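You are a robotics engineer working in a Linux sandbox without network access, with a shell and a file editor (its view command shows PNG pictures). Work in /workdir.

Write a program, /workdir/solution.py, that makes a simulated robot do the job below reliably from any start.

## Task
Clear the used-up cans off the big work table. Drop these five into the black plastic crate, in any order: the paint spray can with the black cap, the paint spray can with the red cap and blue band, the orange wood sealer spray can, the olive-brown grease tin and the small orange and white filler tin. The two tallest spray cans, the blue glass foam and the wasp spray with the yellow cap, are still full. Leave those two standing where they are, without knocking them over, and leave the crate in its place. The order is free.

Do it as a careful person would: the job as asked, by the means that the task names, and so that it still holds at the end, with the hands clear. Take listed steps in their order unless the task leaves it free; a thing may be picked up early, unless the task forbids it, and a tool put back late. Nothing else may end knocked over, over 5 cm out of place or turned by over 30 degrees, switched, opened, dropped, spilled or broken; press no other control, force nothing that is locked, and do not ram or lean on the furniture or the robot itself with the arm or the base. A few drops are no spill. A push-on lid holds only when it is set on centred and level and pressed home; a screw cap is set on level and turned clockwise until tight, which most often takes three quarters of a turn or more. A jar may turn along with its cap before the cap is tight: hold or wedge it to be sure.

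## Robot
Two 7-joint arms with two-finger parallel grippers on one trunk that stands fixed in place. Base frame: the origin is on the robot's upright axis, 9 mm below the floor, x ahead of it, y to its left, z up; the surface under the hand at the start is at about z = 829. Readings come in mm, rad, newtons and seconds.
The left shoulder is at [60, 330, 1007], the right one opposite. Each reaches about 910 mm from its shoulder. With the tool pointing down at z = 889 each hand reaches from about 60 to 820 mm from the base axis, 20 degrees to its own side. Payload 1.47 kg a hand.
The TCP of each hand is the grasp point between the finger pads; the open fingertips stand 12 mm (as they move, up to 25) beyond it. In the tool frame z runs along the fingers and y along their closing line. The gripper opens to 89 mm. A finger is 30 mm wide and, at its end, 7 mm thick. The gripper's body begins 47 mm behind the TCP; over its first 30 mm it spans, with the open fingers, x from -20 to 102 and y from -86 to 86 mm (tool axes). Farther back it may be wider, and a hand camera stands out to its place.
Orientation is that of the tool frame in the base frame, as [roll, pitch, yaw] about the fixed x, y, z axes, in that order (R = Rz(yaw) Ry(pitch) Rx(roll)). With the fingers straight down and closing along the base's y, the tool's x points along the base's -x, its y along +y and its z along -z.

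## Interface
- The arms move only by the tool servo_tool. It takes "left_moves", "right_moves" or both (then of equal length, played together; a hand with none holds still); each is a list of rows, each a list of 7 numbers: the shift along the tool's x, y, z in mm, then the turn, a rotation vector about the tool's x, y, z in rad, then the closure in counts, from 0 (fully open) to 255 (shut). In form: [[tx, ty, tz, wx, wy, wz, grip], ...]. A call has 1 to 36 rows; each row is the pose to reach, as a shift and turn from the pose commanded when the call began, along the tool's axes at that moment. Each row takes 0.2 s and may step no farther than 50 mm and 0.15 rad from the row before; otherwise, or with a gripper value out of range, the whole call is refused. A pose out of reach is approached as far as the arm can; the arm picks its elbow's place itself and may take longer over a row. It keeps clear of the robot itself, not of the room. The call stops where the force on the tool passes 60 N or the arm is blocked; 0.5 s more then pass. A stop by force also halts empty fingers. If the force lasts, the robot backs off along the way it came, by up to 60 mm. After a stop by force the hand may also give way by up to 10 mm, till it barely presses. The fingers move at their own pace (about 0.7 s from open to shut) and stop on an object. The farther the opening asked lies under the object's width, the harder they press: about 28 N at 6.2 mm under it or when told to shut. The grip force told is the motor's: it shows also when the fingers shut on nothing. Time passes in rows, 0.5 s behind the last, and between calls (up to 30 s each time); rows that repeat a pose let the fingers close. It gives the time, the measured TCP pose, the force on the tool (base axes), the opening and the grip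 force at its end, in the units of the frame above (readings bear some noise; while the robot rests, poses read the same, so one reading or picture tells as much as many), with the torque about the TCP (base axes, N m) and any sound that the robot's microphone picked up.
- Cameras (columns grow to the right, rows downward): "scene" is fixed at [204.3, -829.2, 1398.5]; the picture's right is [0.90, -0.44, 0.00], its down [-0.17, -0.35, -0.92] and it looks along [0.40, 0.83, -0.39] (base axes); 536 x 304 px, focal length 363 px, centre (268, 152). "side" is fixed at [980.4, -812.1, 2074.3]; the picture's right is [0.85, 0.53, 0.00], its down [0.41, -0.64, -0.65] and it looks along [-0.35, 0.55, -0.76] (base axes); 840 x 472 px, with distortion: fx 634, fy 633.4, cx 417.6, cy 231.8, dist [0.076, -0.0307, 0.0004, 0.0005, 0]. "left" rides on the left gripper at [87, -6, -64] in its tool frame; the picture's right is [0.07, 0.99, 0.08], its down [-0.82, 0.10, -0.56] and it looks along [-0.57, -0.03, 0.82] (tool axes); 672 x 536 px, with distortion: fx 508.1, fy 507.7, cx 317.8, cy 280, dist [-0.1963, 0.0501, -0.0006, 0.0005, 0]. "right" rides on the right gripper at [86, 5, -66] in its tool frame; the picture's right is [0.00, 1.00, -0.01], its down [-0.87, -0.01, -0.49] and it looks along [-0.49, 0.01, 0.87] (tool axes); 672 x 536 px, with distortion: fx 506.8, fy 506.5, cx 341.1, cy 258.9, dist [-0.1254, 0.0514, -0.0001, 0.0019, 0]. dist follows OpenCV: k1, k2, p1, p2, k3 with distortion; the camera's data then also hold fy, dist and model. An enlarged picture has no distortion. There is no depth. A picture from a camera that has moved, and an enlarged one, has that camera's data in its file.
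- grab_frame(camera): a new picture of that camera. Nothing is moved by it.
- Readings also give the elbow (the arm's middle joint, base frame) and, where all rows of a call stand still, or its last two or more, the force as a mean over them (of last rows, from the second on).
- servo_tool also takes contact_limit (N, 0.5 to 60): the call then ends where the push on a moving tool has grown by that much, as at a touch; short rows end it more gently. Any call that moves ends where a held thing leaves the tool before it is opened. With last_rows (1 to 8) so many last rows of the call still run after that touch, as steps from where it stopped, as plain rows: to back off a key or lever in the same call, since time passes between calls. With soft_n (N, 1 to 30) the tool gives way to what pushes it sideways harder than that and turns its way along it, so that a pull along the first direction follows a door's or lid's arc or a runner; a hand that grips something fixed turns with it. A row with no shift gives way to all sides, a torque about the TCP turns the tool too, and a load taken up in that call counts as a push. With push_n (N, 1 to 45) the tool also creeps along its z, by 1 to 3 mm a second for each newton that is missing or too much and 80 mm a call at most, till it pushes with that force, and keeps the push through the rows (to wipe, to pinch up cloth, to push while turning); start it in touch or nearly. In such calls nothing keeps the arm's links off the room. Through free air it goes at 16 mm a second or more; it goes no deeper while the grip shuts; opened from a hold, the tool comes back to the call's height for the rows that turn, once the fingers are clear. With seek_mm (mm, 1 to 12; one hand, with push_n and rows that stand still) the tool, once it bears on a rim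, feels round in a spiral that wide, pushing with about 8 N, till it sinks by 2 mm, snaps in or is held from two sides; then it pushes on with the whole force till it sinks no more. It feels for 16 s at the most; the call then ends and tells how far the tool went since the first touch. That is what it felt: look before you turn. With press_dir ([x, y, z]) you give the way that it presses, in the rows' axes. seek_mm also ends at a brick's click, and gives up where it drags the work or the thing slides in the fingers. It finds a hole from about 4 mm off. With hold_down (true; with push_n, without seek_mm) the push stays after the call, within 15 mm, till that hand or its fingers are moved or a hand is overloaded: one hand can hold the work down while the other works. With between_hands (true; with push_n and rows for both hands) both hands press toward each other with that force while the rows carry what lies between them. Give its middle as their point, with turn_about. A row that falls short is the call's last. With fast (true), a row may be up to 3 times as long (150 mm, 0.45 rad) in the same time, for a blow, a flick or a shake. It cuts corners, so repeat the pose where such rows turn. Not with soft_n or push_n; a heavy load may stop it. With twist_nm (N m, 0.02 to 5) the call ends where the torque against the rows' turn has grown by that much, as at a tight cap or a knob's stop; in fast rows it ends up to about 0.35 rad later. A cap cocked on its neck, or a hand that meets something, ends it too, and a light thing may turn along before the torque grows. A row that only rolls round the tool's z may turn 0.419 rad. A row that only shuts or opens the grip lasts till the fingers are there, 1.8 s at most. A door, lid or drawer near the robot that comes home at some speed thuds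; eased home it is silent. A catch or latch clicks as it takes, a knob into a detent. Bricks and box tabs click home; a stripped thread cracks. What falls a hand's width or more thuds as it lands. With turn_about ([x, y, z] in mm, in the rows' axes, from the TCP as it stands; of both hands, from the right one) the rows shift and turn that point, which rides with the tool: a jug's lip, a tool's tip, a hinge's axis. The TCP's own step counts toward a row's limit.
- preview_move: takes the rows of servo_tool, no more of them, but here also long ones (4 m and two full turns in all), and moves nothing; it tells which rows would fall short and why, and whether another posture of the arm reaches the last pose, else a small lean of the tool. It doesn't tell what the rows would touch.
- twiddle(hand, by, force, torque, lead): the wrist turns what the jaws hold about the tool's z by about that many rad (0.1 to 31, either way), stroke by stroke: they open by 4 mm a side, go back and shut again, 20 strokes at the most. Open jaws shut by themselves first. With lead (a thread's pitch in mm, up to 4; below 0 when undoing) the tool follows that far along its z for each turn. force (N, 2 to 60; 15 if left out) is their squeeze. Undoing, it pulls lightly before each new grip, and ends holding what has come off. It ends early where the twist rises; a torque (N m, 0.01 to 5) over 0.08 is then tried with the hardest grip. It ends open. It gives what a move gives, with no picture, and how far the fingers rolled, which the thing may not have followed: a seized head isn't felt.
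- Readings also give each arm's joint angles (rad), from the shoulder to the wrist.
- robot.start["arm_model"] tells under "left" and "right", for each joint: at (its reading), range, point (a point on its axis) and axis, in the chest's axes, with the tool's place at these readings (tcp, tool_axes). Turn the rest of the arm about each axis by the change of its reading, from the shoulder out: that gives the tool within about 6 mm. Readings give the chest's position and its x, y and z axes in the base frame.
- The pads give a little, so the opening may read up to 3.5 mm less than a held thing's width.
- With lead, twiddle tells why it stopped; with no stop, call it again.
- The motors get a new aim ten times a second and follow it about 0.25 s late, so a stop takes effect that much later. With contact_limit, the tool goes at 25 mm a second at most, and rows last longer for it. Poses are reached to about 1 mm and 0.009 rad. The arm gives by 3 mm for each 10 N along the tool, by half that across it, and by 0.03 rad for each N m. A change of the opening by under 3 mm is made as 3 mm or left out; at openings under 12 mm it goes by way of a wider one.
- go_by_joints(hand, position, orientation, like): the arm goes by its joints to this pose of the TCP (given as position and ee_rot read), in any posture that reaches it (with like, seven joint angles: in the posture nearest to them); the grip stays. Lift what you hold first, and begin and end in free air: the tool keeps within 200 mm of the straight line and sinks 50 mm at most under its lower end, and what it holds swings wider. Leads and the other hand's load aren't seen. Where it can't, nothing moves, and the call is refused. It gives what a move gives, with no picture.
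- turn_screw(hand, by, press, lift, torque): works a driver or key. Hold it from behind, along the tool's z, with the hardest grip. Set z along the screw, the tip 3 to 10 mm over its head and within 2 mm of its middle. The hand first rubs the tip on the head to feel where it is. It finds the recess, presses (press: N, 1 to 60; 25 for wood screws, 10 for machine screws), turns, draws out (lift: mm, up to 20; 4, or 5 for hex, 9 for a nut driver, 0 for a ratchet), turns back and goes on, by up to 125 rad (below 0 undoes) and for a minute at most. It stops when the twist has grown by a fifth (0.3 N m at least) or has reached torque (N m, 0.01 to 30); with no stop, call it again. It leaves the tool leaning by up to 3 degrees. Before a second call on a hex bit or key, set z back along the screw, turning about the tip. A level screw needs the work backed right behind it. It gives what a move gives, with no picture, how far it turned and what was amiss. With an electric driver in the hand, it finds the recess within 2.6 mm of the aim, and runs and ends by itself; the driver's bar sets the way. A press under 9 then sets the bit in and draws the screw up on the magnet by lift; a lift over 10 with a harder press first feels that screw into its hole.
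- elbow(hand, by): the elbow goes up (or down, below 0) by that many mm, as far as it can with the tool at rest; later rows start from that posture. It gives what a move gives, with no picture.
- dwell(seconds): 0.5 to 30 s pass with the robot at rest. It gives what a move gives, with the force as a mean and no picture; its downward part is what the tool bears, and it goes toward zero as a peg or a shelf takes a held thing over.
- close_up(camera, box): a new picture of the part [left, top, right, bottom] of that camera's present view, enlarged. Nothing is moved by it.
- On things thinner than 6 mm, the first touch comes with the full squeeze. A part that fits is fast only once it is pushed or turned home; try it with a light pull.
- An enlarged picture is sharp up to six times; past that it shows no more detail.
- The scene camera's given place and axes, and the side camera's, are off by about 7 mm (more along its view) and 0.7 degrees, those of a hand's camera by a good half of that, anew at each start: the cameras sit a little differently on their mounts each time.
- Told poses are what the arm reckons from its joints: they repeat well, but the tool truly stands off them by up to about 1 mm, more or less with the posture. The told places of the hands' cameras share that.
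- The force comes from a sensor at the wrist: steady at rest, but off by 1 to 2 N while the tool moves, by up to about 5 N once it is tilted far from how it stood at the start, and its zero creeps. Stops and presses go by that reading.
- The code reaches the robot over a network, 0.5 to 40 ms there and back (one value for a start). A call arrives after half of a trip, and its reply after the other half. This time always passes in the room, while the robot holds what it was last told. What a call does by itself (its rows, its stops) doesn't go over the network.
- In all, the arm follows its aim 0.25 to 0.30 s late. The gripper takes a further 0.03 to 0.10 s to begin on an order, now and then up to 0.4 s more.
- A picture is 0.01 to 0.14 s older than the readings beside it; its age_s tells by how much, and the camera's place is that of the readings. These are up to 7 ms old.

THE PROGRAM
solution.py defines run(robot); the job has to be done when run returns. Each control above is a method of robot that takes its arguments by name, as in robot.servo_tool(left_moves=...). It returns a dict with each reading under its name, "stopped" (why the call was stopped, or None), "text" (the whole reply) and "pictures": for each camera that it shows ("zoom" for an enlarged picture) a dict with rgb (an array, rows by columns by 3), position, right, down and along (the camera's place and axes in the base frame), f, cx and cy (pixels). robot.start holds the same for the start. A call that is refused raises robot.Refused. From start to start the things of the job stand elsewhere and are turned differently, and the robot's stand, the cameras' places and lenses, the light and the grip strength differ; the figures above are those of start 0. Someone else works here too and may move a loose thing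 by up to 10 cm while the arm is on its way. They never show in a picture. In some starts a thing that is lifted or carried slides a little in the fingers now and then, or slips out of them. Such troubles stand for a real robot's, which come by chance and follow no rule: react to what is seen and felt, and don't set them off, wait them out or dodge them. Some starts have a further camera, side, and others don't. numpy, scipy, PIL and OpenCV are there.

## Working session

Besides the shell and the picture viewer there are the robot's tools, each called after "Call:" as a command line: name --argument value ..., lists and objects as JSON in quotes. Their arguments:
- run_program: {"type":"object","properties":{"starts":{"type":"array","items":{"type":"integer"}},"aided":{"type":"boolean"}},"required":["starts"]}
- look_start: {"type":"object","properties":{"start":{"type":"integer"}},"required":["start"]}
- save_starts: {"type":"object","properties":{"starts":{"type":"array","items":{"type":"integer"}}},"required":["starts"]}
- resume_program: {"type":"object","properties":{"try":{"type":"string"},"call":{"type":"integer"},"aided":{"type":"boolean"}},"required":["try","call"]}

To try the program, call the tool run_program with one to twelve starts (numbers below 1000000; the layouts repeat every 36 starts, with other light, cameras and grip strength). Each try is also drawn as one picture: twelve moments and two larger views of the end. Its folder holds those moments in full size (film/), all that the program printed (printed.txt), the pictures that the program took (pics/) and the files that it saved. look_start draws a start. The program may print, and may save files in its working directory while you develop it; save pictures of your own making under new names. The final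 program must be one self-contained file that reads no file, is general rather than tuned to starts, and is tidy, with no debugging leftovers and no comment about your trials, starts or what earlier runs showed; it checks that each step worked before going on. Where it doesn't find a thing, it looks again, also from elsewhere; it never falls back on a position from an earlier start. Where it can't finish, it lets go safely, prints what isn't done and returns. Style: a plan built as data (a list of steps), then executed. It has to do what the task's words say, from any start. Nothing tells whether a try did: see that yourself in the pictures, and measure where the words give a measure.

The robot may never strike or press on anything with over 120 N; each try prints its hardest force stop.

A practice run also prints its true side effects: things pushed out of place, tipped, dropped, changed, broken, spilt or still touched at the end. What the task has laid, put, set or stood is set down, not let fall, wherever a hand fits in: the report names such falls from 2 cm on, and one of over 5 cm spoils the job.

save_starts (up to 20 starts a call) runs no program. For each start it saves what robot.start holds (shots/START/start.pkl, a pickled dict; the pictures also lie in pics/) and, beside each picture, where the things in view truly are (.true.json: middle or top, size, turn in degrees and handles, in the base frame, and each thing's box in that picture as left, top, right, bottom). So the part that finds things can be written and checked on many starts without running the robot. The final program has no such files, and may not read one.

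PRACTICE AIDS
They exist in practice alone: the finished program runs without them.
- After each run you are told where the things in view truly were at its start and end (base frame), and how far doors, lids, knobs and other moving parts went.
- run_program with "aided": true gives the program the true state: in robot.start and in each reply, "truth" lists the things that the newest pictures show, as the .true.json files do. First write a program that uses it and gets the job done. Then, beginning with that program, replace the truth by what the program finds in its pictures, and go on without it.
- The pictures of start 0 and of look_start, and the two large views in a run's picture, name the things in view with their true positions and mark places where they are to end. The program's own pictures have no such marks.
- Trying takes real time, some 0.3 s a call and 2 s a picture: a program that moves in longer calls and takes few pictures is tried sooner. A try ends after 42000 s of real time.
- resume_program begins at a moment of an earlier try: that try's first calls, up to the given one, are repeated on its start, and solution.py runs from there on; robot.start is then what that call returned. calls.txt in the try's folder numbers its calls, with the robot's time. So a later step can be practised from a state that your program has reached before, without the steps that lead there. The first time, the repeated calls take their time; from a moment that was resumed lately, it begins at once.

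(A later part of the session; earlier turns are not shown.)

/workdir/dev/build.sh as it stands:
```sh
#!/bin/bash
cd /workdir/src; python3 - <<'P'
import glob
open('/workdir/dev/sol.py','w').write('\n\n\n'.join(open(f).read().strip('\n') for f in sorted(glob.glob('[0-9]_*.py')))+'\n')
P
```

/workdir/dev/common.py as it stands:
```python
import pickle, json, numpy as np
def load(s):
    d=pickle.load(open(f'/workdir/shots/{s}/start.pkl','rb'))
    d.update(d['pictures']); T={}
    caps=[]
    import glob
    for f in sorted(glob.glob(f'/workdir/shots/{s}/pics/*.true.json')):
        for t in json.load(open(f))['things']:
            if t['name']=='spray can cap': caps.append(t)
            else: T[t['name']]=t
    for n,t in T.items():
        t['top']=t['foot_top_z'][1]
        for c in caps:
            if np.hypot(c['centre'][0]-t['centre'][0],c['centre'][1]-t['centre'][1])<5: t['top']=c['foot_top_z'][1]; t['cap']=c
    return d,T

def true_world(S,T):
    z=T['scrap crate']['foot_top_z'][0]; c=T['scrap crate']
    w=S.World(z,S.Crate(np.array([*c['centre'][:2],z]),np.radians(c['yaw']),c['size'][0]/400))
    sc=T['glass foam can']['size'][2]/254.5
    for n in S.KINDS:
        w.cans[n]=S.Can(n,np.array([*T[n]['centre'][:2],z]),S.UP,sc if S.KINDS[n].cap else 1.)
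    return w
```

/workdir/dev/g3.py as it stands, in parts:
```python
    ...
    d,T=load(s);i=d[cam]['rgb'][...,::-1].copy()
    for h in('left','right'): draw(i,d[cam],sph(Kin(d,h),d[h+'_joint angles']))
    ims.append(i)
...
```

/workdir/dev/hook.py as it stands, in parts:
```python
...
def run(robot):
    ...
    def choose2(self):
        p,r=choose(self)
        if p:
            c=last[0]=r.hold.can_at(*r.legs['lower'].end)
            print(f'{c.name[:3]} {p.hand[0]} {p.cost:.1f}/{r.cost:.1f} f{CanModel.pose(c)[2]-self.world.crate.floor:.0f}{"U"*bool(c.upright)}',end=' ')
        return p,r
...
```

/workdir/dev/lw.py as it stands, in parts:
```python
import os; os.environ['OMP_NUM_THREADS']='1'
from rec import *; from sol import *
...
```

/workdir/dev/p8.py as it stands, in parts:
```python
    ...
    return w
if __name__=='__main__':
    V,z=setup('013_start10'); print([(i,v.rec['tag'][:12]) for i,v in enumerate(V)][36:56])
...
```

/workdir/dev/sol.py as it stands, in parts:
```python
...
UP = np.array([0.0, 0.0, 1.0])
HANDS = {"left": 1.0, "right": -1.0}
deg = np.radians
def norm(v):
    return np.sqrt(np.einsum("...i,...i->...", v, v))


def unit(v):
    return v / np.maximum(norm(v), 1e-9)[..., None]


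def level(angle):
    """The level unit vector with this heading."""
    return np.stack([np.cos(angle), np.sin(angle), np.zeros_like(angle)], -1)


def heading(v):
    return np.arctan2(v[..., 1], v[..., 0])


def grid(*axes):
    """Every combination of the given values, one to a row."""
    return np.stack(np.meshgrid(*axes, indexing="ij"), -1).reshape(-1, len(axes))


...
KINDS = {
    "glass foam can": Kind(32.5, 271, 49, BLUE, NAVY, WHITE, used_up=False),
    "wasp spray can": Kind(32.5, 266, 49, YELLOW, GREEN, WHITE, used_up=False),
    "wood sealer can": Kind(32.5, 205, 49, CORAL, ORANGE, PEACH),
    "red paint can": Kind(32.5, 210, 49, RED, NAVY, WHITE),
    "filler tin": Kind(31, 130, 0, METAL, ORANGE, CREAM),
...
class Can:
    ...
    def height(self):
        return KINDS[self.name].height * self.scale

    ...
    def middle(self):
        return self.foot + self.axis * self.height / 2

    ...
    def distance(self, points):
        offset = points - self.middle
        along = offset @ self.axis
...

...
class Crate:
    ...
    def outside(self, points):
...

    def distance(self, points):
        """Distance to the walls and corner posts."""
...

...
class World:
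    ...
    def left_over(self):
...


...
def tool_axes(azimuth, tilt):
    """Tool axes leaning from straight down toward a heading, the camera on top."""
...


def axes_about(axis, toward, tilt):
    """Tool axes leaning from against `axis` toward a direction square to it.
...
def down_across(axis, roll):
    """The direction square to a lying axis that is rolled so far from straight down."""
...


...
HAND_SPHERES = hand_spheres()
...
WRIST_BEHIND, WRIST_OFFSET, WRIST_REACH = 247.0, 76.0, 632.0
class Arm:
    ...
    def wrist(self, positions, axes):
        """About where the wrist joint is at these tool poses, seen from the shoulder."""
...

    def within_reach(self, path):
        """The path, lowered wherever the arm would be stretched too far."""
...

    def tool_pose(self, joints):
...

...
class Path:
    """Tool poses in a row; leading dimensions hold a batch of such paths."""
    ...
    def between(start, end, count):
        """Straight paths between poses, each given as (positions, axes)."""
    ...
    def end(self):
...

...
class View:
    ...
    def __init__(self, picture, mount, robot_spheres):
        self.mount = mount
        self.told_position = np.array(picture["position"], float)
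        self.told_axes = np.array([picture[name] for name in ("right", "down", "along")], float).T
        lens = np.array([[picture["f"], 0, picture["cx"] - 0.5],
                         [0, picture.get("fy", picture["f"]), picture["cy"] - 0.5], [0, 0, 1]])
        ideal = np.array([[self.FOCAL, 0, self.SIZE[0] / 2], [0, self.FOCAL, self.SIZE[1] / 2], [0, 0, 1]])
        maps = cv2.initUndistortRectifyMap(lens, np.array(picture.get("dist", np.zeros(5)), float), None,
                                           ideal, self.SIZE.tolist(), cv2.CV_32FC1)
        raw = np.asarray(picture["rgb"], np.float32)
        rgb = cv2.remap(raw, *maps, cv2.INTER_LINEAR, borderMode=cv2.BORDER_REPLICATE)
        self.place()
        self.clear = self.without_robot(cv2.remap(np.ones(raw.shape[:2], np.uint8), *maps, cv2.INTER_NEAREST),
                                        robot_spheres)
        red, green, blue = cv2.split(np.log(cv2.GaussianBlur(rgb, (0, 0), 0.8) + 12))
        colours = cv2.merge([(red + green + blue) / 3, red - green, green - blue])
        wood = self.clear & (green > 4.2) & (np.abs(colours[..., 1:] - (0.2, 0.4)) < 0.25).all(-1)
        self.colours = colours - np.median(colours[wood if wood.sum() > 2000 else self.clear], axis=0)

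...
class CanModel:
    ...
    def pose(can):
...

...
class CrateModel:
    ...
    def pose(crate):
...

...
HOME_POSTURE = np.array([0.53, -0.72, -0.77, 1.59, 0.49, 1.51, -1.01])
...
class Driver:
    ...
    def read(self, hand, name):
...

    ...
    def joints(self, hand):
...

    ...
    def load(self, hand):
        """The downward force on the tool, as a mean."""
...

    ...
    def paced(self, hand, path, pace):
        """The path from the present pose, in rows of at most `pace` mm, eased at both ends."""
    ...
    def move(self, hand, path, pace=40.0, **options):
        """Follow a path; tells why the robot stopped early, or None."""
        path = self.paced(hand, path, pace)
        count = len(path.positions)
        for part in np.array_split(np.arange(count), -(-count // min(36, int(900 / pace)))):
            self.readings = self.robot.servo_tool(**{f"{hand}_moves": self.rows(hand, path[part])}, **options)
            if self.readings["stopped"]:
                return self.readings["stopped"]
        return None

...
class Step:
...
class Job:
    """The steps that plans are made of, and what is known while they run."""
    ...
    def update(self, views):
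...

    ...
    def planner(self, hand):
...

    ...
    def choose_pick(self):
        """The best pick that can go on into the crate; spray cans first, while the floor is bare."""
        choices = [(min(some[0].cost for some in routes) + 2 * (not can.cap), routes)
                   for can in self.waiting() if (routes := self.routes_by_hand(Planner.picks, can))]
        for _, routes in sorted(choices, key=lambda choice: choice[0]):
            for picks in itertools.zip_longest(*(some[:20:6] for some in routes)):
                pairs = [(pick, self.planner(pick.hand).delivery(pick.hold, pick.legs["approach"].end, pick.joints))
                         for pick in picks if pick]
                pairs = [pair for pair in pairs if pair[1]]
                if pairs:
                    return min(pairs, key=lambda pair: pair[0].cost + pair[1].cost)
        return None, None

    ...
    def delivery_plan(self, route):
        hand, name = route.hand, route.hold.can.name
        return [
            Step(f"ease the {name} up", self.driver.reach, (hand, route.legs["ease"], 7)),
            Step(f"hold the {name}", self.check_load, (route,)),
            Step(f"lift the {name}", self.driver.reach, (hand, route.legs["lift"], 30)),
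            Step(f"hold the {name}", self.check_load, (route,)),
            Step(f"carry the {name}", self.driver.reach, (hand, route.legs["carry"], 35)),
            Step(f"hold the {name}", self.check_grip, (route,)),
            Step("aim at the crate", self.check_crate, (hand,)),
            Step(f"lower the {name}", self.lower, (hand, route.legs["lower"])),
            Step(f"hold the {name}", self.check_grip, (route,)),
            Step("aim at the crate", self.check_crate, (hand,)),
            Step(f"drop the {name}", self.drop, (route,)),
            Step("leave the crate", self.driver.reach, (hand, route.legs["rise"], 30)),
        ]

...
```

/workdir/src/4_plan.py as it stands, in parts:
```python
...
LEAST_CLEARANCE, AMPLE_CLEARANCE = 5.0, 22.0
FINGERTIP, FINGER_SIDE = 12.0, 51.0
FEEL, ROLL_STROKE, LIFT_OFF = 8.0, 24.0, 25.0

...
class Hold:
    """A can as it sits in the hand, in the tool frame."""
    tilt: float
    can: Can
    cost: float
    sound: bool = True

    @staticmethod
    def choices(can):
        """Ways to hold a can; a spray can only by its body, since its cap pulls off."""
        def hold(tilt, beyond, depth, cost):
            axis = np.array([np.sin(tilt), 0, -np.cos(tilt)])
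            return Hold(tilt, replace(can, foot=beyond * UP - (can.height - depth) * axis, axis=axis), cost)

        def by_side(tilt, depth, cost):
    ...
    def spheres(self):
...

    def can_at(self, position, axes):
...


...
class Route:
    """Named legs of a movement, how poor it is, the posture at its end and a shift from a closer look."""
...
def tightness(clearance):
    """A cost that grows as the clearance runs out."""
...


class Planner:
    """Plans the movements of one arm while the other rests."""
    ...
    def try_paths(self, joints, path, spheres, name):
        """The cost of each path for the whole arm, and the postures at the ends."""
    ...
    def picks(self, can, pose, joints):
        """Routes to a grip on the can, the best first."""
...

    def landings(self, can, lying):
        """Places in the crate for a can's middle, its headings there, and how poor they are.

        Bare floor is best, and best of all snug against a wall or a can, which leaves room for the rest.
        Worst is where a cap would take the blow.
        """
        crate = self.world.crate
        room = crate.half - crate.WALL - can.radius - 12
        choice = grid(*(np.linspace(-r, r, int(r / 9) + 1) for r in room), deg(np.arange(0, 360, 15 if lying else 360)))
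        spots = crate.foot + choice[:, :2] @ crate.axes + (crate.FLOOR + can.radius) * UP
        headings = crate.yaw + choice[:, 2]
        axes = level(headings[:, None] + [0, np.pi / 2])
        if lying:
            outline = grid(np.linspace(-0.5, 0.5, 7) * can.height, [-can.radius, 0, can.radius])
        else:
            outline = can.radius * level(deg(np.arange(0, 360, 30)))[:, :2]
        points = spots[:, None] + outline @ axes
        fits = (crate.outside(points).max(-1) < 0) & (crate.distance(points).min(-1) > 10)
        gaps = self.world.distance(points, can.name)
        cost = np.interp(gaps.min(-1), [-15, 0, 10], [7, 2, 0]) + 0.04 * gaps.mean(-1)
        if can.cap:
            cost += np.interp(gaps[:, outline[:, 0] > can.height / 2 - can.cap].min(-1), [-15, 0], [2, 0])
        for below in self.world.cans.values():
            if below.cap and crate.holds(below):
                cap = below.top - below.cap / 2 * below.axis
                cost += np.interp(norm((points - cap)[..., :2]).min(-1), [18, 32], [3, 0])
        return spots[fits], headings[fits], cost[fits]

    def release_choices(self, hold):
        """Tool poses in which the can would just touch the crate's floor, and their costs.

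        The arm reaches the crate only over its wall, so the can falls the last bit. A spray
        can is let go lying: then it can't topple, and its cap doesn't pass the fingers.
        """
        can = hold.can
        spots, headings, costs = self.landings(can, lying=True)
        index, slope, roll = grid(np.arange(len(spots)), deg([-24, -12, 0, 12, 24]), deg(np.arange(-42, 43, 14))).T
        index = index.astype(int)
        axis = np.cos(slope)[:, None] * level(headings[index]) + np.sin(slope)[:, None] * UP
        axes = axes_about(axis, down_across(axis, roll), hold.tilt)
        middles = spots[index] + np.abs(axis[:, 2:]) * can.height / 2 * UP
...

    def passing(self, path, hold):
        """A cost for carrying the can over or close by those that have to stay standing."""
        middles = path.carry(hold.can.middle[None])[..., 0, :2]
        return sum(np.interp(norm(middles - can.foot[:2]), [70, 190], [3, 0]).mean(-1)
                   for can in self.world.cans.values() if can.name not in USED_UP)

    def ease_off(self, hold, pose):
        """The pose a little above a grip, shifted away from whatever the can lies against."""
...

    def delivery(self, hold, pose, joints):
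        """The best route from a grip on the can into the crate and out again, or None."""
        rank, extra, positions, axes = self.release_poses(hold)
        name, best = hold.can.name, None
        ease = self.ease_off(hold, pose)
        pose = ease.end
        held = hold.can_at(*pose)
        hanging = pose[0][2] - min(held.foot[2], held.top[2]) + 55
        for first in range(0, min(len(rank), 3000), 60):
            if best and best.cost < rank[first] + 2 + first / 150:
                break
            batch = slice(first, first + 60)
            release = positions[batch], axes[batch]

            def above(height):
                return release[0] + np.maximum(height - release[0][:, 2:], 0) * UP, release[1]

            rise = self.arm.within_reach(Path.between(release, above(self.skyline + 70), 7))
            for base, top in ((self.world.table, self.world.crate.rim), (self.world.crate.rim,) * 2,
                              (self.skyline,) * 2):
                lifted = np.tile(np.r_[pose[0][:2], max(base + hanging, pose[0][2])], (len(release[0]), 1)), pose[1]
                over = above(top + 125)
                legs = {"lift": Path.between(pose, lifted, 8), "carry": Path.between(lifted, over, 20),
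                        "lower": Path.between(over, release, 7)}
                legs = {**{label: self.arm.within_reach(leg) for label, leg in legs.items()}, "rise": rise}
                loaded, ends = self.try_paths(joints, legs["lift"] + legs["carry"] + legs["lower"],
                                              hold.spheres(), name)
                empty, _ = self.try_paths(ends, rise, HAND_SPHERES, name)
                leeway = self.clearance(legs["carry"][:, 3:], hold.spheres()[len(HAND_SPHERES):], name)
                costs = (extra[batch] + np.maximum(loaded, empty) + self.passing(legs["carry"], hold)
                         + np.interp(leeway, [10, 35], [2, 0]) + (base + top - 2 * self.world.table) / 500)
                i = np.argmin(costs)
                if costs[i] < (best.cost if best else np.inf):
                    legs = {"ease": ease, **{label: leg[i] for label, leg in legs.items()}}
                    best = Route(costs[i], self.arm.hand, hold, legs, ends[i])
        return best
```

```bash
cd /workdir; python3 - <<'E'
p='src/4_plan.py'; s=open(p).read()
a=s.index('    def landings('); b=s.index('    def passing(')
s=s[:a]+'''    def landings(self, can, lying):
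        """Places in the crate for a can's middle, its headings there, and how poor they are.

        Bare floor is best, and best of all close to a wall or a can, which leaves room for the rest.
        """
        crate = self.world.crate
        room = crate.half - crate.WALL - can.radius - 12
        turns = deg(np.arange(0, 360, 15 if lying else 360))
        choice = grid(*(np.linspace(-r, r, int(r / 8) + 1) for r in room), turns)
        spots = crate.foot + choice[:, :2] @ crate.axes + (crate.FLOOR + can.radius) * UP
        headings = crate.yaw + choice[:, 2]
        axes = level(headings[:, None] + [0, np.pi / 2])
        if lying:
            outline = grid(np.linspace(-0.5, 0.5, 7) * can.height, [-can.radius, 0, can.radius])
        else:
            outline = can.radius * level(deg(np.arange(0, 360, 30)))[:, :2]
        points = spots[:, None] + outline @ axes
        fits = (crate.outside(points).max(-1) < 0) & (crate.distance(points).min(-1) > 10)
        gaps = self.world.distance(points, can.name)
        cost = np.interp(gaps.min(-1), [-15, 0, 18], [14, 5, 0]) + 0.02 * gaps.mean(-1)
        return spots[fits], headings[fits], cost[fits]

    def release_choices(self, hold):
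        """Tool poses in which the can would just touch the crate's floor, and their costs.

        A can that was taken standing is best let go standing: held level by one end, it may
        swing in the fingers.
        """
        can = hold.can
        spots, _, costs = self.landings(can, lying=False)
        index, swing = grid(np.arange(len(spots)), deg(np.arange(-60, 61, 12))).T
        index = index.astype(int)
        axes = tool_axes(heading(spots[index] - self.arm.shoulder) + swing, hold.tilt)
        yield spots[index] - can.radius * UP - axes @ can.foot, axes, costs[index] + 0.5 * np.abs(swing)
        spots, headings, costs = self.landings(can, lying=True)
        index, slope, roll = grid(np.arange(len(spots)), deg([-24, -12, 0, 12, 24]), deg(np.arange(-42, 43, 14))).T
        index = index.astype(int)
        axis = np.cos(slope)[:, None] * level(headings[index]) + np.sin(slope)[:, None] * UP
        axes = axes_about(axis, down_across(axis, roll), hold.tilt)
        middles = spots[index] + np.abs(axis[:, 2:]) * can.height / 2 * UP
        yield middles - axes @ can.middle, axes, costs[index] + 3 * np.abs(slope) + 2.5 * roll ** 2 + 8 * hold.standing

    def release_poses(self, hold):
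        """Rank, cost, position and axes of the poses to let go in, the best first.

        The arm reaches the crate only over its wall, so the can falls the last bit.
        """
        poses = []
        for positions, axes, cost in self.release_choices(hold):
            wrists = self.arm.wrist(positions, axes)
            cramped = np.flatnonzero(norm(wrists[:, :2]) < WRIST_REACH)
            cramped = np.random.default_rng(0).permutation(cramped)[:9000]
            for fall in (3, 15, 27, 39, 51, 63, 75, 87, 100, 120, 140, 160, 185):
                cramped = cramped[norm(wrists[cramped] + fall * UP) < WRIST_REACH]
                raised = positions[cramped] + fall * UP
                clearance = np.minimum(
                    self.clearance(Path(raised[:, None], axes[cramped, None]), hold.spheres(), hold.can.name),
                    self.world.distance(wrists[cramped] + self.arm.shoulder + fall * UP, hold.can.name) - 55)
                total = cost[cramped] + 0.04 * fall
                poses.append((total + tightness(clearance), total, raised, axes[cramped]))
                cramped = cramped[clearance < AMPLE_CLEARANCE + 25]
        rank, cost, positions, axes = (np.concatenate(part) for part in zip(*poses))
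        order = np.argsort(rank)[:np.isfinite(rank).sum()]
        return rank[order], cost[order], positions[order], axes[order]

'''+s[b:]
a=s.index('    def delivery(')
s=s[:a]+'''    def delivery(self, hold, pose, joints):
        """The best route from a grip on the can into the crate and out again, or None."""
        def raised(poses, height):
            """The poses, raised till the can hangs well above this height."""
            positions, axes = poses
            depth = (hold.spheres()[:, 3] - axes[..., 2, :] @ hold.spheres()[:, :3].T).max(-1)
            return positions + np.maximum(height + depth + 45 - positions[..., 2], 0)[..., None] * UP, axes

        rank, extra, positions, axes = self.release_poses(hold)
        name, best = hold.can.name, None
        ease = self.ease_off(hold, pose)
        table, rim = self.world.table, self.world.crate.rim
        for first in range(0, min(len(rank), 3000), 60):
            if best and best.cost < rank[first] + 2 + first / 150:
                break
            batch = slice(first, first + 60)
            release = positions[batch], axes[batch]
            start = np.broadcast_to(ease.end[0], release[0].shape), ease.end[1]
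            back = release[0] - BACK_OFF * unit(release[1][..., 2] * (1, 1, 0)) * hold.standing, release[1]
            out = back[0] + np.maximum(self.skyline + 70 - back[0][:, 2:], 0) * UP, release[1]
            leave = Path.between(release, back, 1), self.arm.within_reach(Path.between(back, out, 7))
            for base, top in ((table, rim), (rim, rim), (rim + 50, rim + 50), (self.skyline, self.skyline)):
                lifted, over = raised(start, base), raised(release, top)
                legs = {"lift": Path.between(start, lifted, 8), "carry": Path.between(lifted, over, 20),
                        "lower": Path.between(over, release, 7)}
                legs = {label: self.arm.within_reach(leg) for label, leg in legs.items()}
                legs["back off"], legs["rise"] = leave
                loaded, ends = self.try_paths(joints, legs["lift"] + legs["carry"] + legs["lower"],
                                              hold.spheres(), name)
                empty, _ = self.try_paths(ends, legs["back off"] + legs["rise"], HAND_SPHERES, name)
                leeway = self.clearance(legs["carry"][:, 3:], hold.spheres()[len(HAND_SPHERES):], name)
                costs = (extra[batch] + np.maximum(loaded, empty) + self.passing(legs["carry"], hold)
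                         + np.interp(leeway, [10, 35], [2, 0]) + (base + top - 2 * table) / 500)
                i = np.argmin(costs)
                if costs[i] < (best.cost if best else np.inf):
                    legs = {"ease": ease, **{label: leg[i] for label, leg in legs.items()}}
                    best = Route(costs[i], self.arm.hand, hold, legs, ends[i])
        return best
'''
s=s.replace("FEEL, ROLL_STROKE, LIFT_OFF = 8.0, 24.0, 25.0","FEEL, ROLL_STROKE, LIFT_OFF, BACK_OFF = 8.0, 24.0, 25.0, 14.0")
s=s.replace("    cost: float\n    sound: bool = True","    cost: float\n    standing: bool = False\n    sound: bool = True")
s=s.replace("            return Hold(tilt, replace(can, foot=beyond * UP - (can.height - depth) * axis, axis=axis), cost)",
"            held = replace(can, foot=beyond * UP - (can.height - depth) * axis, axis=axis)\n            return Hold(tilt, held, cost, can.upright)")
open(p,'w').write(s)
p='src/6_job.py'; s=open(p).read()
s=s.replace("spray cans first, while the floor is bare.","tins first, since they stay below its rim.").replace("+ 2 * (not can.cap), routes)","+ 2 * bool(can.cap), routes)")
s=s.replace('''            Step("leave the crate"''','''            Step(f"back off the {name}", self.driver.reach, (hand, route.legs["back off"], 3)),
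            Step("leave the crate"''')
open(p,'w').write(s)
p='src/5_drive.py'; s=open(p).read()
s=s.replace('''        for part in np.array_split(np.arange(count), -(-count // min(36, int(900 / pace)))):
            self.readings = self.robot.servo_tool(**{f"{hand}_moves": self.rows(hand, path[part])}, **options)
''','''        for part in np.array_split(np.arange(count), -(-count // min(28, int(800 / pace)))):
            rows = self.rows(hand, self.paced(hand, path[part], pace))[:36]
            self.readings = self.robot.servo_tool(**{f"{hand}_moves": rows}, **options)
''')
open(p,'w').write(s)
E
cd dev; ./build.sh; cat > tp.py <<'E'
import os; os.environ['OMP_NUM_THREADS']='1'
import sol as S, sys, time
from sol import *
from common import *
def job_for(s):
    d,T=load(s); j=Job(type('R',(),{'start':d,'Refused':KeyError})); j.world=true_world(S,T); dr=j.driver; dr.readings=dict(d)
    for h in HANDS:
        p,a=dr.arms[h].tool_pose(HOME_POSTURE)
        dr.readings.update({h+'_position':p,h+'_ee_rot':Rotation.from_matrix(a).as_euler('xyz'),h+'_joint angles':HOME_POSTURE})
    return j
if __name__=='__main__':
  for s in map(int,sys.argv[1:]):
    j=job_for(s); w=j.world; t=time.time()
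    print(s,w.crate.foot[:2].astype(int),end=' ')
    while w.left_over():
        r,dl=j.choose_pick()
        if not r: print('   NO PICK',w.left_over()); break
        can=r.hold.can_at(*dl.legs['lower'].end); n=can.name
        if can.upright: new=replace(can,foot=np.r_[can.foot[:2],w.crate.floor if w.crate.outside(can.foot)<0 else w.table])
        else: ax=level(heading(can.axis)); new=replace(can,axis=ax,foot=np.r_[can.middle[:2],w.crate.floor+can.radius]-ax*can.height/2)
        gap=w.distance(np.linspace(new.foot+20*new.axis,new.top-20*new.axis,7),n).min()-can.radius
        print(f'{n[0]}{r.hand[0]} {r.cost:.0f}/{dl.cost:.0f} f{can.middle[2]-new.middle[2]:.0f}{"" if can.upright else "LY"}'+(f' g{gap:.0f}' if gap<8 else ''),end='|',flush=True)
        w.cans[n]=new
    print(f' t{time.time()-t:.0f}'); pickle.dump(w,open(f'/tmp/w{s}.pkl','wb'))
E
(timeout 570 python3 tp.py 0 2 4 6 8 10 12 14 16 18 20 22 24 > o1.txt 2>&1 & timeout 570 python3 tp.py 1 3 5 7 9 11 13 15 17 19 21 23 25 > o2.txt 2>&1; wait); cat o1.txt o2.txt
```

```text
0 [863  17] gl 0/6 f39|fr 0/5 f63|rl 1/7 f75|bl 0/8 f100|wl 0/12 f185| t37
2 [850  52] gl 0/6 f27|fl 1/4 f39|bl 0/6 f63|rr 0/7 f63|wr 0/11 f120| t32
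4 [ 862 -200] gr 1/3 f3|fr 2/10 f15|rr 0/5 f27|wl 0/6 f75|br 1/6 f87| t25
6 [ 769 -158] fr 0/4 f3|gr 1/4 f3|rr 0/4 f39|bl 0/6 f75|wr 1/6 f75| t33
8 [777  58] gl 0/3 f3|fl 1/3 f15|bl 0/5 f51|rr 0/8 f51|wr 0/8 f100| t56
10 [836 -87] gr 3/4 f3|rr 0/5 f51|fr 1/8 f87|wl 1/4 f39|br 0/7 f100| t48
12 [847  14] fl 1/5 f3|gl 1/4 f15|rr 0/6 f63|bl 0/6 f87|wr 2/9 f140| t45
14 [ 849 -184] fr 0/6 f39|gr 0/5 f27|rr 0/5 f63|bl 0/6 f87|wl 0/22 f185 g-11| t40
16 [867 -81] gr 0/4 f15|fr 1/4 f39|bl 0/8 f75|rl 0/5 f75|wr 1/7 f100| t45
18 [ 842 -137] gr 0/3 f3|fr 1/3 f3|rr 0/7 f63|bl 0/8 f120|wl 1/24 f185 g-8| t21
20 [858  33] gl 1/5 f15|fr 1/14 f87|rr 0/6 f39|br 1/6 f75|wl 0/5 f51| t31
22 [ 860 -110] gr 0/5 f15|fr 1/6 f39|rr 0/4 f39|br 1/6 f75|wl 1/8 f75| t31
24 [823  10] fr 0/4 f3|gl 3/18 f151LY|bl 0/6 f51|rl 1/5 f63|wr 0/5 f75| t71
1 [832  78] fr 0/5 f63|gr 0/6 f51|rr 0/6 f51|bl 0/8 f63|wr 0/7 f87| t41
3 [ 813 -167] gl 0/4 f39|fr 1/4 f3|rr 0/5 f51|bl 0/6 f87|wl 6/5 f63| t48
5 [825 -35] fr 0/4 f15|gl 1/4 f3|br 1/7 f87|rr 0/5 f51|wl 0/7 f63| t30
7 [ 859 -111] fr 1/6 f15|gr 1/5 f39|rr 0/5 f39|bl 0/8 f87|wr 0/6 f75| t28
9 [ 864 -106] fr 1/6 f51|gl 2/24 f201LY g5|rl 1/6 f63|br 0/7 f87|wr 1/9 f120| t44
11 [830 -31] fr 0/6 f63|gr 0/5 f51|rr 0/7 f75|bl 0/9 f100|wl 0/7 f87| t38
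13 [ 796 -176] fr 1/3 f3|gr 1/3 f3|rr 0/4 f51|bl 0/6 f75|wr 1/4 f39| t69
15 [803  18] fr 0/3 f3|gr 0/3 f15|rr 0/6 f63|wl 0/5 f63|br 0/6 f75| t38
17 [864  -5] fr 0/7 f63|gl 0/4 f27|rr 0/7 f63|wr 0/8 f63|br 1/9 f100| t31
19 [887 -42] fr 0/5 f63|gr 1/4 f39|rr 0/6 f75|br 1/6 f87|wr 0/10 f75| t27
21 [880 -77] gl 1/6 f51|fr 1/7 f51|rr 0/6 f75|bl 0/10 f100|wr 0/8 f87| t45
23 [826  -6] gl 0/6 f3|fr 0/6 f51|rr 0/7 f63|bl 0/7 f75|wl 1/5 f63| t39
25 [746 -90] fl 0/4 f3|gl 1/4 f15|rr 0/6 f39|bl 0/7 f87|wl 0/6 f51| t62
```

```bash
cd /workdir/dev; grep -c "back off" sol.py; sed -i 's/{"U"\*bool(c.upright)}/{"LY"*(not c.upright)}/' hook.py; cat sol.py hook.py > ../solution.py
```

```text
3
```

Call:
run_program --starts '[25,22,8,21]'

```text
start 25: the program ran to its end; ended at 332 s after 168 calls; force stops 0; side effects: none; picture: runs/026_start25/film.png
truly, at the start (base frame, mm): black paint can middle [433.0, 232.0, 905.0], turned -116.0 degrees; scrap crate middle [746.0, -90.0, 899.0], turned 84.0 degrees; red paint can middle [436.0, -426.0, 915.0], turned -47.0 degrees; wood sealer can middle [495.0, -144.0, 913.0], turned 0.0 degrees; grease tin middle [528.0, 55.0, 888.0], turned 19.0 degrees; filler tin middle [339.0, 40.0, 878.0], turned 53.0 degrees; glass foam can middle [570.0, 191.0, 948.0], turned 58.0 degrees; wasp spray can middle [501.0, -225.0, 945.0], turned 177.0 degrees; spray can cap middle [436.0, -426.0, 1010.0], turned -47.0 degrees; spray can cap middle [501.0, -225.0, 1068.0], turned 177.0 degrees; spray can cap middle [570.0, 191.0, 1074.0], turned 58.0 degrees; spray can cap middle [433.0, 232.0, 988.0], turned -116.0 degrees; spray can cap middle [495.0, -144.0, 1004.0], turned 0.0 degrees
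truly, at the end (base frame, mm): black paint can middle [681.0, -184.0, 917.0], turned -104.0 degrees; scrap crate middle [746.0, -90.0, 899.0], turned 84.0 degrees; red paint can middle [768.0, -216.0, 928.0], turned -47.0 degrees; wood sealer can middle [683.0, 9.0, 925.0], turned 66.0 degrees; grease tin middle [777.0, -111.0, 900.0], turned 7.0 degrees; filler tin middle [801.0, 3.0, 890.0], turned 153.0 degrees; glass foam can middle [570.0, 191.0, 948.0], turned 58.0 degrees; wasp spray can middle [501.0, -225.0, 945.0], turned 177.0 degrees; spray can cap middle [501.0, -225.0, 1068.0], turned 177.0 degrees; spray can cap middle [570.0, 191.0, 1074.0], turned 58.0 degrees
truly, parts that move: left screw slides from 0 (shut) to 22 (open) mm: 0 at the start, 0 to 0 on the way, 0 at the end; right screw slides from 0 (shut) to 22 (open) mm: 0 at the start, 0 to 0 on the way, 0 at the end; nail slides from 0 (shut) to 22 (open) mm: 0 at the start, 0 to 0 on the way, 0 at the end
  [14] .39 .52 .50 .50 .50 .49 .49 .49 
fil l 0.4/3.6 f3   [23] fil m0.51 t0 d2 
gre l 0.6/3.5 f3   [32] gre m0.47 t0 d2 
red r 0.3/5.4 f51   [43] red m0.47 t0 d8 
bla l 0.3/6.8 f63   [54] bla m0.36 t0 d9 
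woo l 0.5/5.4 f51   [65] woo m0.42 t0 d1 
Done: the five used-up cans are in the crate and the two full ones stand.

start 22: the program ran to its end; ended at 285 s after 168 calls; force stops 0; side effects: none; picture: runs/026_start22/film.png
truly, at the start (base frame, mm): black paint can middle [464.0, 386.0, 914.0], turned 109.0 degrees; scrap crate middle [860.0, -110.0, 903.0], turned 90.0 degrees; red paint can middle [451.0, -533.0, 925.0], turned -78.0 degrees; wood sealer can middle [516.0, -68.0, 922.0], turned -8.0 degrees; grease tin middle [424.0, 230.0, 899.0], turned -75.0 degrees; filler tin middle [614.0, -282.0, 889.0], turned 124.0 degrees; glass foam can middle [531.0, 83.0, 956.0], turned 64.0 degrees; wasp spray can middle [483.0, -276.0, 954.0], turned -85.0 degrees; spray can cap middle [531.0, 83.0, 1081.0], turned 64.0 degrees; spray can cap middle [483.0, -276.0, 1075.0], turned -85.0 degrees; spray can cap middle [516.0, -68.0, 1012.0], turned -8.0 degrees; spray can cap middle [464.0, 386.0, 996.0], turned 109.0 degrees
truly, at the end (base frame, mm): black paint can middle [837.0, 2.0, 925.0], turned 85.0 degrees; scrap crate middle [860.0, -110.0, 902.0], turned 90.0 degrees; red paint can middle [908.0, -167.0, 936.0], turned -111.0 degrees; wood sealer can middle [801.0, -102.0, 933.0], turned -47.0 degrees; grease tin middle [882.0, -69.0, 910.0], turned -132.0 degrees; filler tin middle [815.0, -183.0, 900.0], turned 56.0 degrees; glass foam can middle [531.0, 83.0, 956.0], turned 64.0 degrees; wasp spray can middle [483.0, -276.0, 954.0], turned -85.0 degrees; spray can cap middle [483.0, -276.0, 1075.0], turned -85.0 degrees
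truly, parts that move: right screw slides from 0 (shut) to 22 (open) mm: 0 at the start, 0 to 0 on the way, 0 at the end; left screw slides from 0 (shut) to 22 (open) mm: 0 at the start, 0 to 0 on the way, 0 at the end; teal drill trigger slides from 0 (shut) to 8 (open) mm: -0 at the start, -0 to -0 on the way, -0 at the end
  [14] .40 .50 .50 .52 .51 .50 .49 .47 
gre r 0.5/5.4 f15   [23] gre m0.42 t0 d9 
fil r 1.0/4.7 f39   [32] fil m0.43 t0 d8 
red r 0.3/4.3 f39   [43] red m0.48 t0 d1 
bla r 0.7/5.6 f75   [54] bla m0.39 t0 d3 
woo r 0.6/4.4 f39   [65] woo m0.43 t0 d2 
Done: the five used-up cans are in the crate and the two full ones stand.

start 8: the program ran to its end; ended at 362 s after 204 calls; force stops 0; side effects: none; picture: runs/026_start8/film.png
truly, at the start (base frame, mm): black paint can middle [422.0, 455.0, 894.0], turned -146.0 degrees; scrap crate middle [777.0, 58.0, 891.0], turned 89.0 degrees; red paint can middle [466.0, -220.0, 904.0], turned 74.0 degrees; wood sealer can middle [435.0, -14.0, 902.0], turned -90.0 degrees; grease tin middle [461.0, 196.0, 887.0], turned 127.0 degrees; filler tin middle [553.0, 81.0, 877.0], turned 104.0 degrees; glass foam can middle [367.0, 164.0, 933.0], turned 99.0 degrees; wasp spray can middle [551.0, -136.0, 931.0], turned 1.0 degrees; spray can cap middle [367.0, 164.0, 1047.0], turned 99.0 degrees; spray can cap middle [551.0, -136.0, 1043.0], turned 1.0 degrees; spray can cap middle [435.0, -14.0, 984.0], turned -90.0 degrees; spray can cap middle [466.0, -220.0, 989.0], turned 74.0 degrees; spray can cap middle [422.0, 455.0, 970.0], turned -146.0 degrees
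truly, at the end (base frame, mm): black paint can middle [694.0, -38.0, 906.0], turned -158.0 degrees; scrap crate middle [777.0, 58.0, 891.0], turned 90.0 degrees; red paint can middle [715.0, 143.0, 915.0], turned -8.0 degrees; wood sealer can middle [827.0, -10.0, 913.0], turned 180.0 degrees; grease tin middle [832.0, 142.0, 898.0], turned -103.0 degrees; filler tin middle [763.0, 75.0, 888.0], turned 153.0 degrees; glass foam can middle [367.0, 164.0, 933.0], turned 99.0 degrees; wasp spray can middle [551.0, -136.0, 931.0], turned 1.0 degrees; spray can cap middle [367.0, 164.0, 1047.0], turned 99.0 degrees
truly, parts that move: left screw slides from 0 (shut) to 22 (open) mm: 0 at the start, 0 to 0 on the way, 0 at the end; teal drill trigger slides from 0 (shut) to 8 (open) mm: -0 at the start, -0 to -0 on the way, -0 at the end; right screw slides from 0 (shut) to 22 (open) mm: 0 at the start, 0 to 0 on the way, 0 at the end; nail slides from 0 (shut) to 22 (open) mm: 0 at the start, 0 to 0 on the way, 0 at the end; teal drill chuck turns from 0 (shut) to 360 (open) degrees: 0 at the start, 0 to 0 on the way, 0 at the end
  [14] .41 .50 .50 .49 .48 .48 .42 .38 
gre l 0.4/3.5 f3   [23] gre m0.43 t0 d1 
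fil l 1.4/2.6 f3   [32] fil m0.50 t0 d1 
bla l 0.3/5.6 f63 Could not lift the black paint can: stopped in row 10 (left hand): the held thing left the tool; the commanded pose is now the measured one
  [40] bla m0.37 t0 d603 OUT 
bla l 0.3/5.7 f63 Could not carry the black paint can: stopped in row 8 (left hand): the held thing left the tool; the commanded pose is now the measured one
  [49] bla m0.40 t89 d402 OUT 
red r 0.3/7.0 f51   [60] red m0.46 t0 d3 
woo r 0.5/5.7 f39   [71] woo m0.48 t0 d3 
bla l 0.5/8.8 f140   [80] bla m0.25 t92 d45 
Done: the five used-up cans are in the crate and the two full ones stand.

start 21: the program ran to its end; ended at 329 s after 166 calls; force stops 0; side effects: none; picture: runs/026_start21/film.png
truly, at the start (base frame, mm): black paint can middle [536.0, 222.0, 901.0], turned -162.0 degrees; scrap crate middle [880.0, -77.0, 903.0], turned -81.0 degrees; red paint can middle [481.0, -316.0, 910.0], turned 91.0 degrees; wood sealer can middle [455.0, -78.0, 908.0], turned -90.0 degrees; grease tin middle [478.0, 25.0, 892.0], turned -29.0 degrees; filler tin middle [345.0, -50.0, 882.0], turned -11.0 degrees; glass foam can middle [370.0, 161.0, 939.0], turned -11.0 degrees; wasp spray can middle [603.0, -81.0, 937.0], turned 158.0 degrees; spray can cap middle [370.0, 161.0, 1054.0], turned -11.0 degrees; spray can cap middle [455.0, -78.0, 991.0], turned -90.0 degrees; spray can cap middle [481.0, -316.0, 996.0], turned 91.0 degrees; spray can cap middle [603.0, -81.0, 1050.0], turned 158.0 degrees; spray can cap middle [536.0, 222.0, 977.0], turned -162.0 degrees
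truly, at the end (base frame, mm): black paint can middle [803.0, -2.0, 860.0], turned 155.0 degrees; scrap crate middle [880.0, -77.0, 903.0], turned -81.0 degrees; red paint can middle [878.0, -92.0, 922.0], turned 51.0 degrees; wood sealer can middle [789.0, -123.0, 920.0], turned -161.0 degrees; grease tin middle [918.0, -179.0, 857.0], turned 96.0 degrees; filler tin middle [937.0, 40.0, 860.0], turned 177.0 degrees; glass foam can middle [370.0, 161.0, 939.0], turned -11.0 degrees; wasp spray can middle [603.0, -81.0, 937.0], turned 158.0 degrees; spray can cap middle [370.0, 161.0, 1054.0], turned -11.0 degrees
truly, parts that move: left screw slides from 0 (shut) to 22 (open) mm: 0 at the start, 0 to 0 on the way, 0 at the end; right screw slides from 0 (shut) to 22 (open) mm: 0 at the start, 0 to 0 on the way, 0 at the end; nail slides from 0 (shut) to 22 (open) mm: 0 at the start, 0 to 0 on the way, 0 at the end
  [14] .35 .50 .46 .47 .47 .45 .45 .42 
fil r 0.6/10.3 f100   [23] fil m0.47 t91 d76 
gre r 2.0/20.9 f161LY   [32] gre m0.28 t88 d64 
red r 0.3/5.2 f63   [43] red m0.44 t0 d8 
bla l 0.4/8.9 f140   [54] bla m0.33 t89 d64 
woo r 0.4/12.0 f75   [65] woo m0.38 t0 d2 
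Done: the five used-up cans are in the crate and the two full ones stand.
```

```bash
cd /workdir/dev; python3 -m cProfile -s cumtime tp.py 14 2>&1 | head -32 | cut -c1-150
```

```text
14 [ 849 -184] fr 0/6 f39|gr 0/5 f27|rr 0/5 f63|bl 0/6 f87|wl 0/22 f185 g-11| t45
         16570373 function calls (16554118 primitive calls) in 45.720 seconds

   Ordered by: cumulative time

   ncalls  tottime  percall  cumtime  percall filename:lineno(function)
    519/1    0.007    0.000   45.725   45.725 {built-in method builtins.exec}
        1    0.004    0.004   45.725   45.725 tp.py:1(<module>)
        5    0.000    0.000   45.047    9.009 sol.py:1356(choose_pick)
        9    0.022    0.002   36.847    4.094 sol.py:1070(delivery)
      654    1.442    0.002   30.499    0.047 sol.py:916(try_paths)
      654    0.342    0.001   20.693    0.032 sol.py:363(follow)
    46416    4.344    0.000   20.151    0.000 sol.py:350(step_toward)
     1119    0.456    0.000   16.171    0.014 sol.py:906(clearance)
        9    0.178    0.020   12.131    1.348 sol.py:1034(release_poses)
    46925    7.346    0.000    8.195    0.000 sol.py:318(frames)
       15    0.001    0.000    8.193    0.546 sol.py:1352(routes_by_hand)
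    17766    3.025    0.000    8.177    0.000 sol.py:133(distance)
       30    0.005    0.000    8.174    0.272 sol.py:953(picks)
      166    0.026    0.000    8.133    0.049 sol.py:934(approaches)
     2979    0.271    0.000    5.694    0.002 sol.py:184(distance)
   102228    2.036    0.000    5.071    0.000 numeric.py:1556(cross)
    23802    5.056    0.000    5.056    0.000 sol.py:45(corner_distance)
    95792    1.044    0.000    4.625    0.000 sol.py:23(norm)
    95792    0.040    0.000    3.518    0.000 einsumfunc.py:1057(einsum)
    95792    3.478    0.000    3.478    0.000 {built-in method numpy._core._multiarray_umath.c_einsum}
     8709    3.371    0.000    3.399    0.000 sol.py:409(carry)
     6036    2.698    0.000    2.872    0.000 sol.py:176(beyond)
   306684    0.714    0.000    2.649    0.000 numeric.py:1482(moveaxis)
     3057    0.008    0.000    2.466    0.001 sol.py:180(outside)
      723    0.012    0.000    2.128    0.003 sol.py:230(distance)
       71    0.004    0.000    1.690    0.024 __init__.py:1(<module>)
```

```bash
cd /workdir; python3 - <<'E'
p='src/4_plan.py'; s=open(p).read()
a=s.index('    def release_choices('); b=s.index('    def passing(')
s=s[:a]+'''    def standing_in_crate(self, hold):
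        """Tool poses in which the can would stand on the crate's floor, and their costs."""
        spots, _, costs = self.landings(hold.can, lying=False)
        index, swing = grid(np.arange(len(spots)), deg(np.arange(-60, 61, 12))).T
        spots, costs = spots[index.astype(int)], costs[index.astype(int)]
        axes = tool_axes(heading(spots - self.arm.shoulder) + swing, hold.tilt)
        return spots - hold.can.radius * UP - axes @ hold.can.foot, axes, costs + 0.5 * np.abs(swing)

    def lying_in_crate(self, hold):
        """Tool poses in which the can would lie on the crate's floor or touch it with one end, and their costs."""
        spots, headings, costs = self.landings(hold.can, lying=True)
        index, slope, roll = grid(np.arange(len(spots)), deg([-24, -12, 0, 12, 24]), deg(np.arange(-42, 43, 14))).T
        index = index.astype(int)
        axis = np.cos(slope)[:, None] * level(headings[index]) + np.sin(slope)[:, None] * UP
        axes = axes_about(axis, down_across(axis, roll), hold.tilt)
        middles = spots[index] + np.abs(axis[:, 2:]) * hold.can.height / 2 * UP
        return middles - axes @ hold.can.middle, axes, costs[index] + 3 * np.abs(slope) + 2.5 * roll ** 2

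    def release_poses(self, hold, positions, axes, cost):
        """Rank, cost, position and axes of poses to let go in above the given ones, the best first.

        The arm reaches the crate only over its wall, so the can falls the last bit.
        """
        wrists = self.arm.wrist(positions, axes)
        cramped = np.flatnonzero(norm(wrists[:, :2]) < WRIST_REACH)
        cramped = np.random.default_rng(0).permutation(cramped)[:9000]
        poses = []
        for fall in (3, 15, 27, 39, 51, 63, 75, 87, 100, 120, 140, 160, 185):
            cramped = cramped[norm(wrists[cramped] + fall * UP) < WRIST_REACH]
            raised = positions[cramped] + fall * UP
            clearance = np.minimum(
                self.clearance(Path(raised[:, None], axes[cramped, None]), hold.spheres(), hold.can.name),
                self.world.distance(wrists[cramped] + self.arm.shoulder + fall * UP, hold.can.name) - 55)
            total = cost[cramped] + self.fallcost(fall, hold)
            poses.append((total + tightness(clearance), total, raised, axes[cramped]))
            cramped = cramped[clearance < AMPLE_CLEARANCE + 25]
        rank, cost, positions, axes = (np.concatenate(part) for part in zip(*poses))
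        order = np.argsort(rank)[:np.isfinite(rank).sum()]
        return rank[order], cost[order], positions[order], axes[order]

'''+s[b:]
open(p,'w').write(s)
E
cd dev; ./build.sh; cat > px.py <<'E'
from tp import *
import multiprocessing as mp, copy
base=Planner.landings
def sim(s,P,cache):
    def landings(self,can,lying):
        sp,h,c=base(self,can,lying); o=sp-self.world.crate.foot
        k='s' if can.cap else 't'
        return sp,h,c-P['x'+k]*o[:,0]-P['y'+k]*o[:,1]*HANDS[self.arm.hand]
    Planner.landings=landings; Planner.fallcost=lambda self,f,hold: .012*f+(f/60)**2
    j=job_for(s); w=j.world; res=[]
    while w.left_over():
        opts=[]
        for n in w.left_over():
            for h in HANDS:
                key=(n,h,tuple(w.left_over()))
                if key not in cache: cache[key]=j.planner(h).picks(w.cans[n],j.driver.pose(h),j.driver.joints(h))[:1]
                if cache[key]: opts.append(cache[key][0])
        def rel(r):
            pl=j.planner(r.hand); rank,_,p,a=pl.release_poses(r.hold,*pl.standing_in_crate(r.hold))
            return (rank[0],r.hold.can_at(p[0],a[0])) if len(rank) else (99,None)
        far=lambda r: -HANDS[r.hand]*w.crate.foot[1]/100
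        byc={}
        for r in sorted(opts,key=lambda r:r.cost): byc.setdefault(r.hold.can.name,[]).append(r)
        for n,rs in sorted(byc.items(),key=lambda kv: kv[1][0].cost+P['cap']*bool(KINDS[kv[0]].cap)-P['far']*far(kv[1][0])+P['h']*KINDS[kv[0]].height*bool(KINDS[kv[0]].cap)-P['h']*200*bool(KINDS[kv[0]].cap)):
            (c,can),r=min(((rel(r),r) for r in rs),key=lambda x:x[0][0]+x[1].cost)
            if can: break
        if not can: res.append((n,'-',0,250,-50)); w.cans[n]=replace(w.cans[n],foot=w.crate.foot+[90,0,11]); continue
        new=replace(can,foot=np.r_[can.foot[:2],w.crate.floor]); gap=w.distance(new.foot+40*UP,n)-can.radius
        res.append((n,r.hand,r.cost,can.foot[2]-w.crate.floor,gap)); w.cans[n]=new
    return res
def one(s):
    f=f'/tmp/pc{s}.pkl'; cache=pickle.load(open(f,'rb')) if os.path.exists(f) else {}
    out=[sim(s,P,cache) for P in PS]; pickle.dump(cache,open(f,'wb')); return out
D=dict(xs=0,ys=0,xt=0,yt=0,cap=.5,far=0,h=0)
PS=[{**D,**eval('dict('+a+')')} for a in sys.argv[1:]]
R=mp.Pool(2).map(one,range(26),1)
for k,a in enumerate(sys.argv[1:]):
    sp=np.array([x[2:] for r in R for x in r[k] if KINDS[x[0]].cap]); tn=np.array([x[2:] for r in R for x in r[k] if not KINDS[x[0]].cap])
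    print(a,f'| spray mean {sp[:,1].mean():.0f} >90:{(sp[:,1]>90).sum()} >110:{(sp[:,1]>110).sum()} g<6:{(sp[:,2]<6).sum()} | tin mean {tn[:,1].mean():.0f} >90:{(tn[:,1]>90).sum()} >110:{(tn[:,1]>110).sum()} g<6:{(tn[:,2]<6).sum()} | pick>2:{(np.r_[sp,tn][:,0]>2).sum()}',[s for s in range(26) if any(x[3]>110 or x[4]<3 for x in R[s][k])])
E
time timeout 575 python3 px.py "cap=.5" "cap=.5,far=.4,h=.02" "cap=.5,far=.4,h=.02,xs=.01,ys=.01"
```

```text
cap=.5 | spray mean 54 >90:0 >110:0 g<6:0 | tin mean 22 >90:1 >110:1 g<6:0 | pick>2:0 [2]
cap=.5,far=.4,h=.02 | spray mean 55 >90:3 >110:0 g<6:0 | tin mean 28 >90:1 >110:1 g<6:0 | pick>2:0 [22]
cap=.5,far=.4,h=.02,xs=.01,ys=.01 | spray mean 57 >90:1 >110:0 g<6:0 | tin mean 24 >90:0 >110:0 g<6:0 | pick>2:0 []
real	4m32.017s
user	7m50.795s
sys	0m20.437s
```

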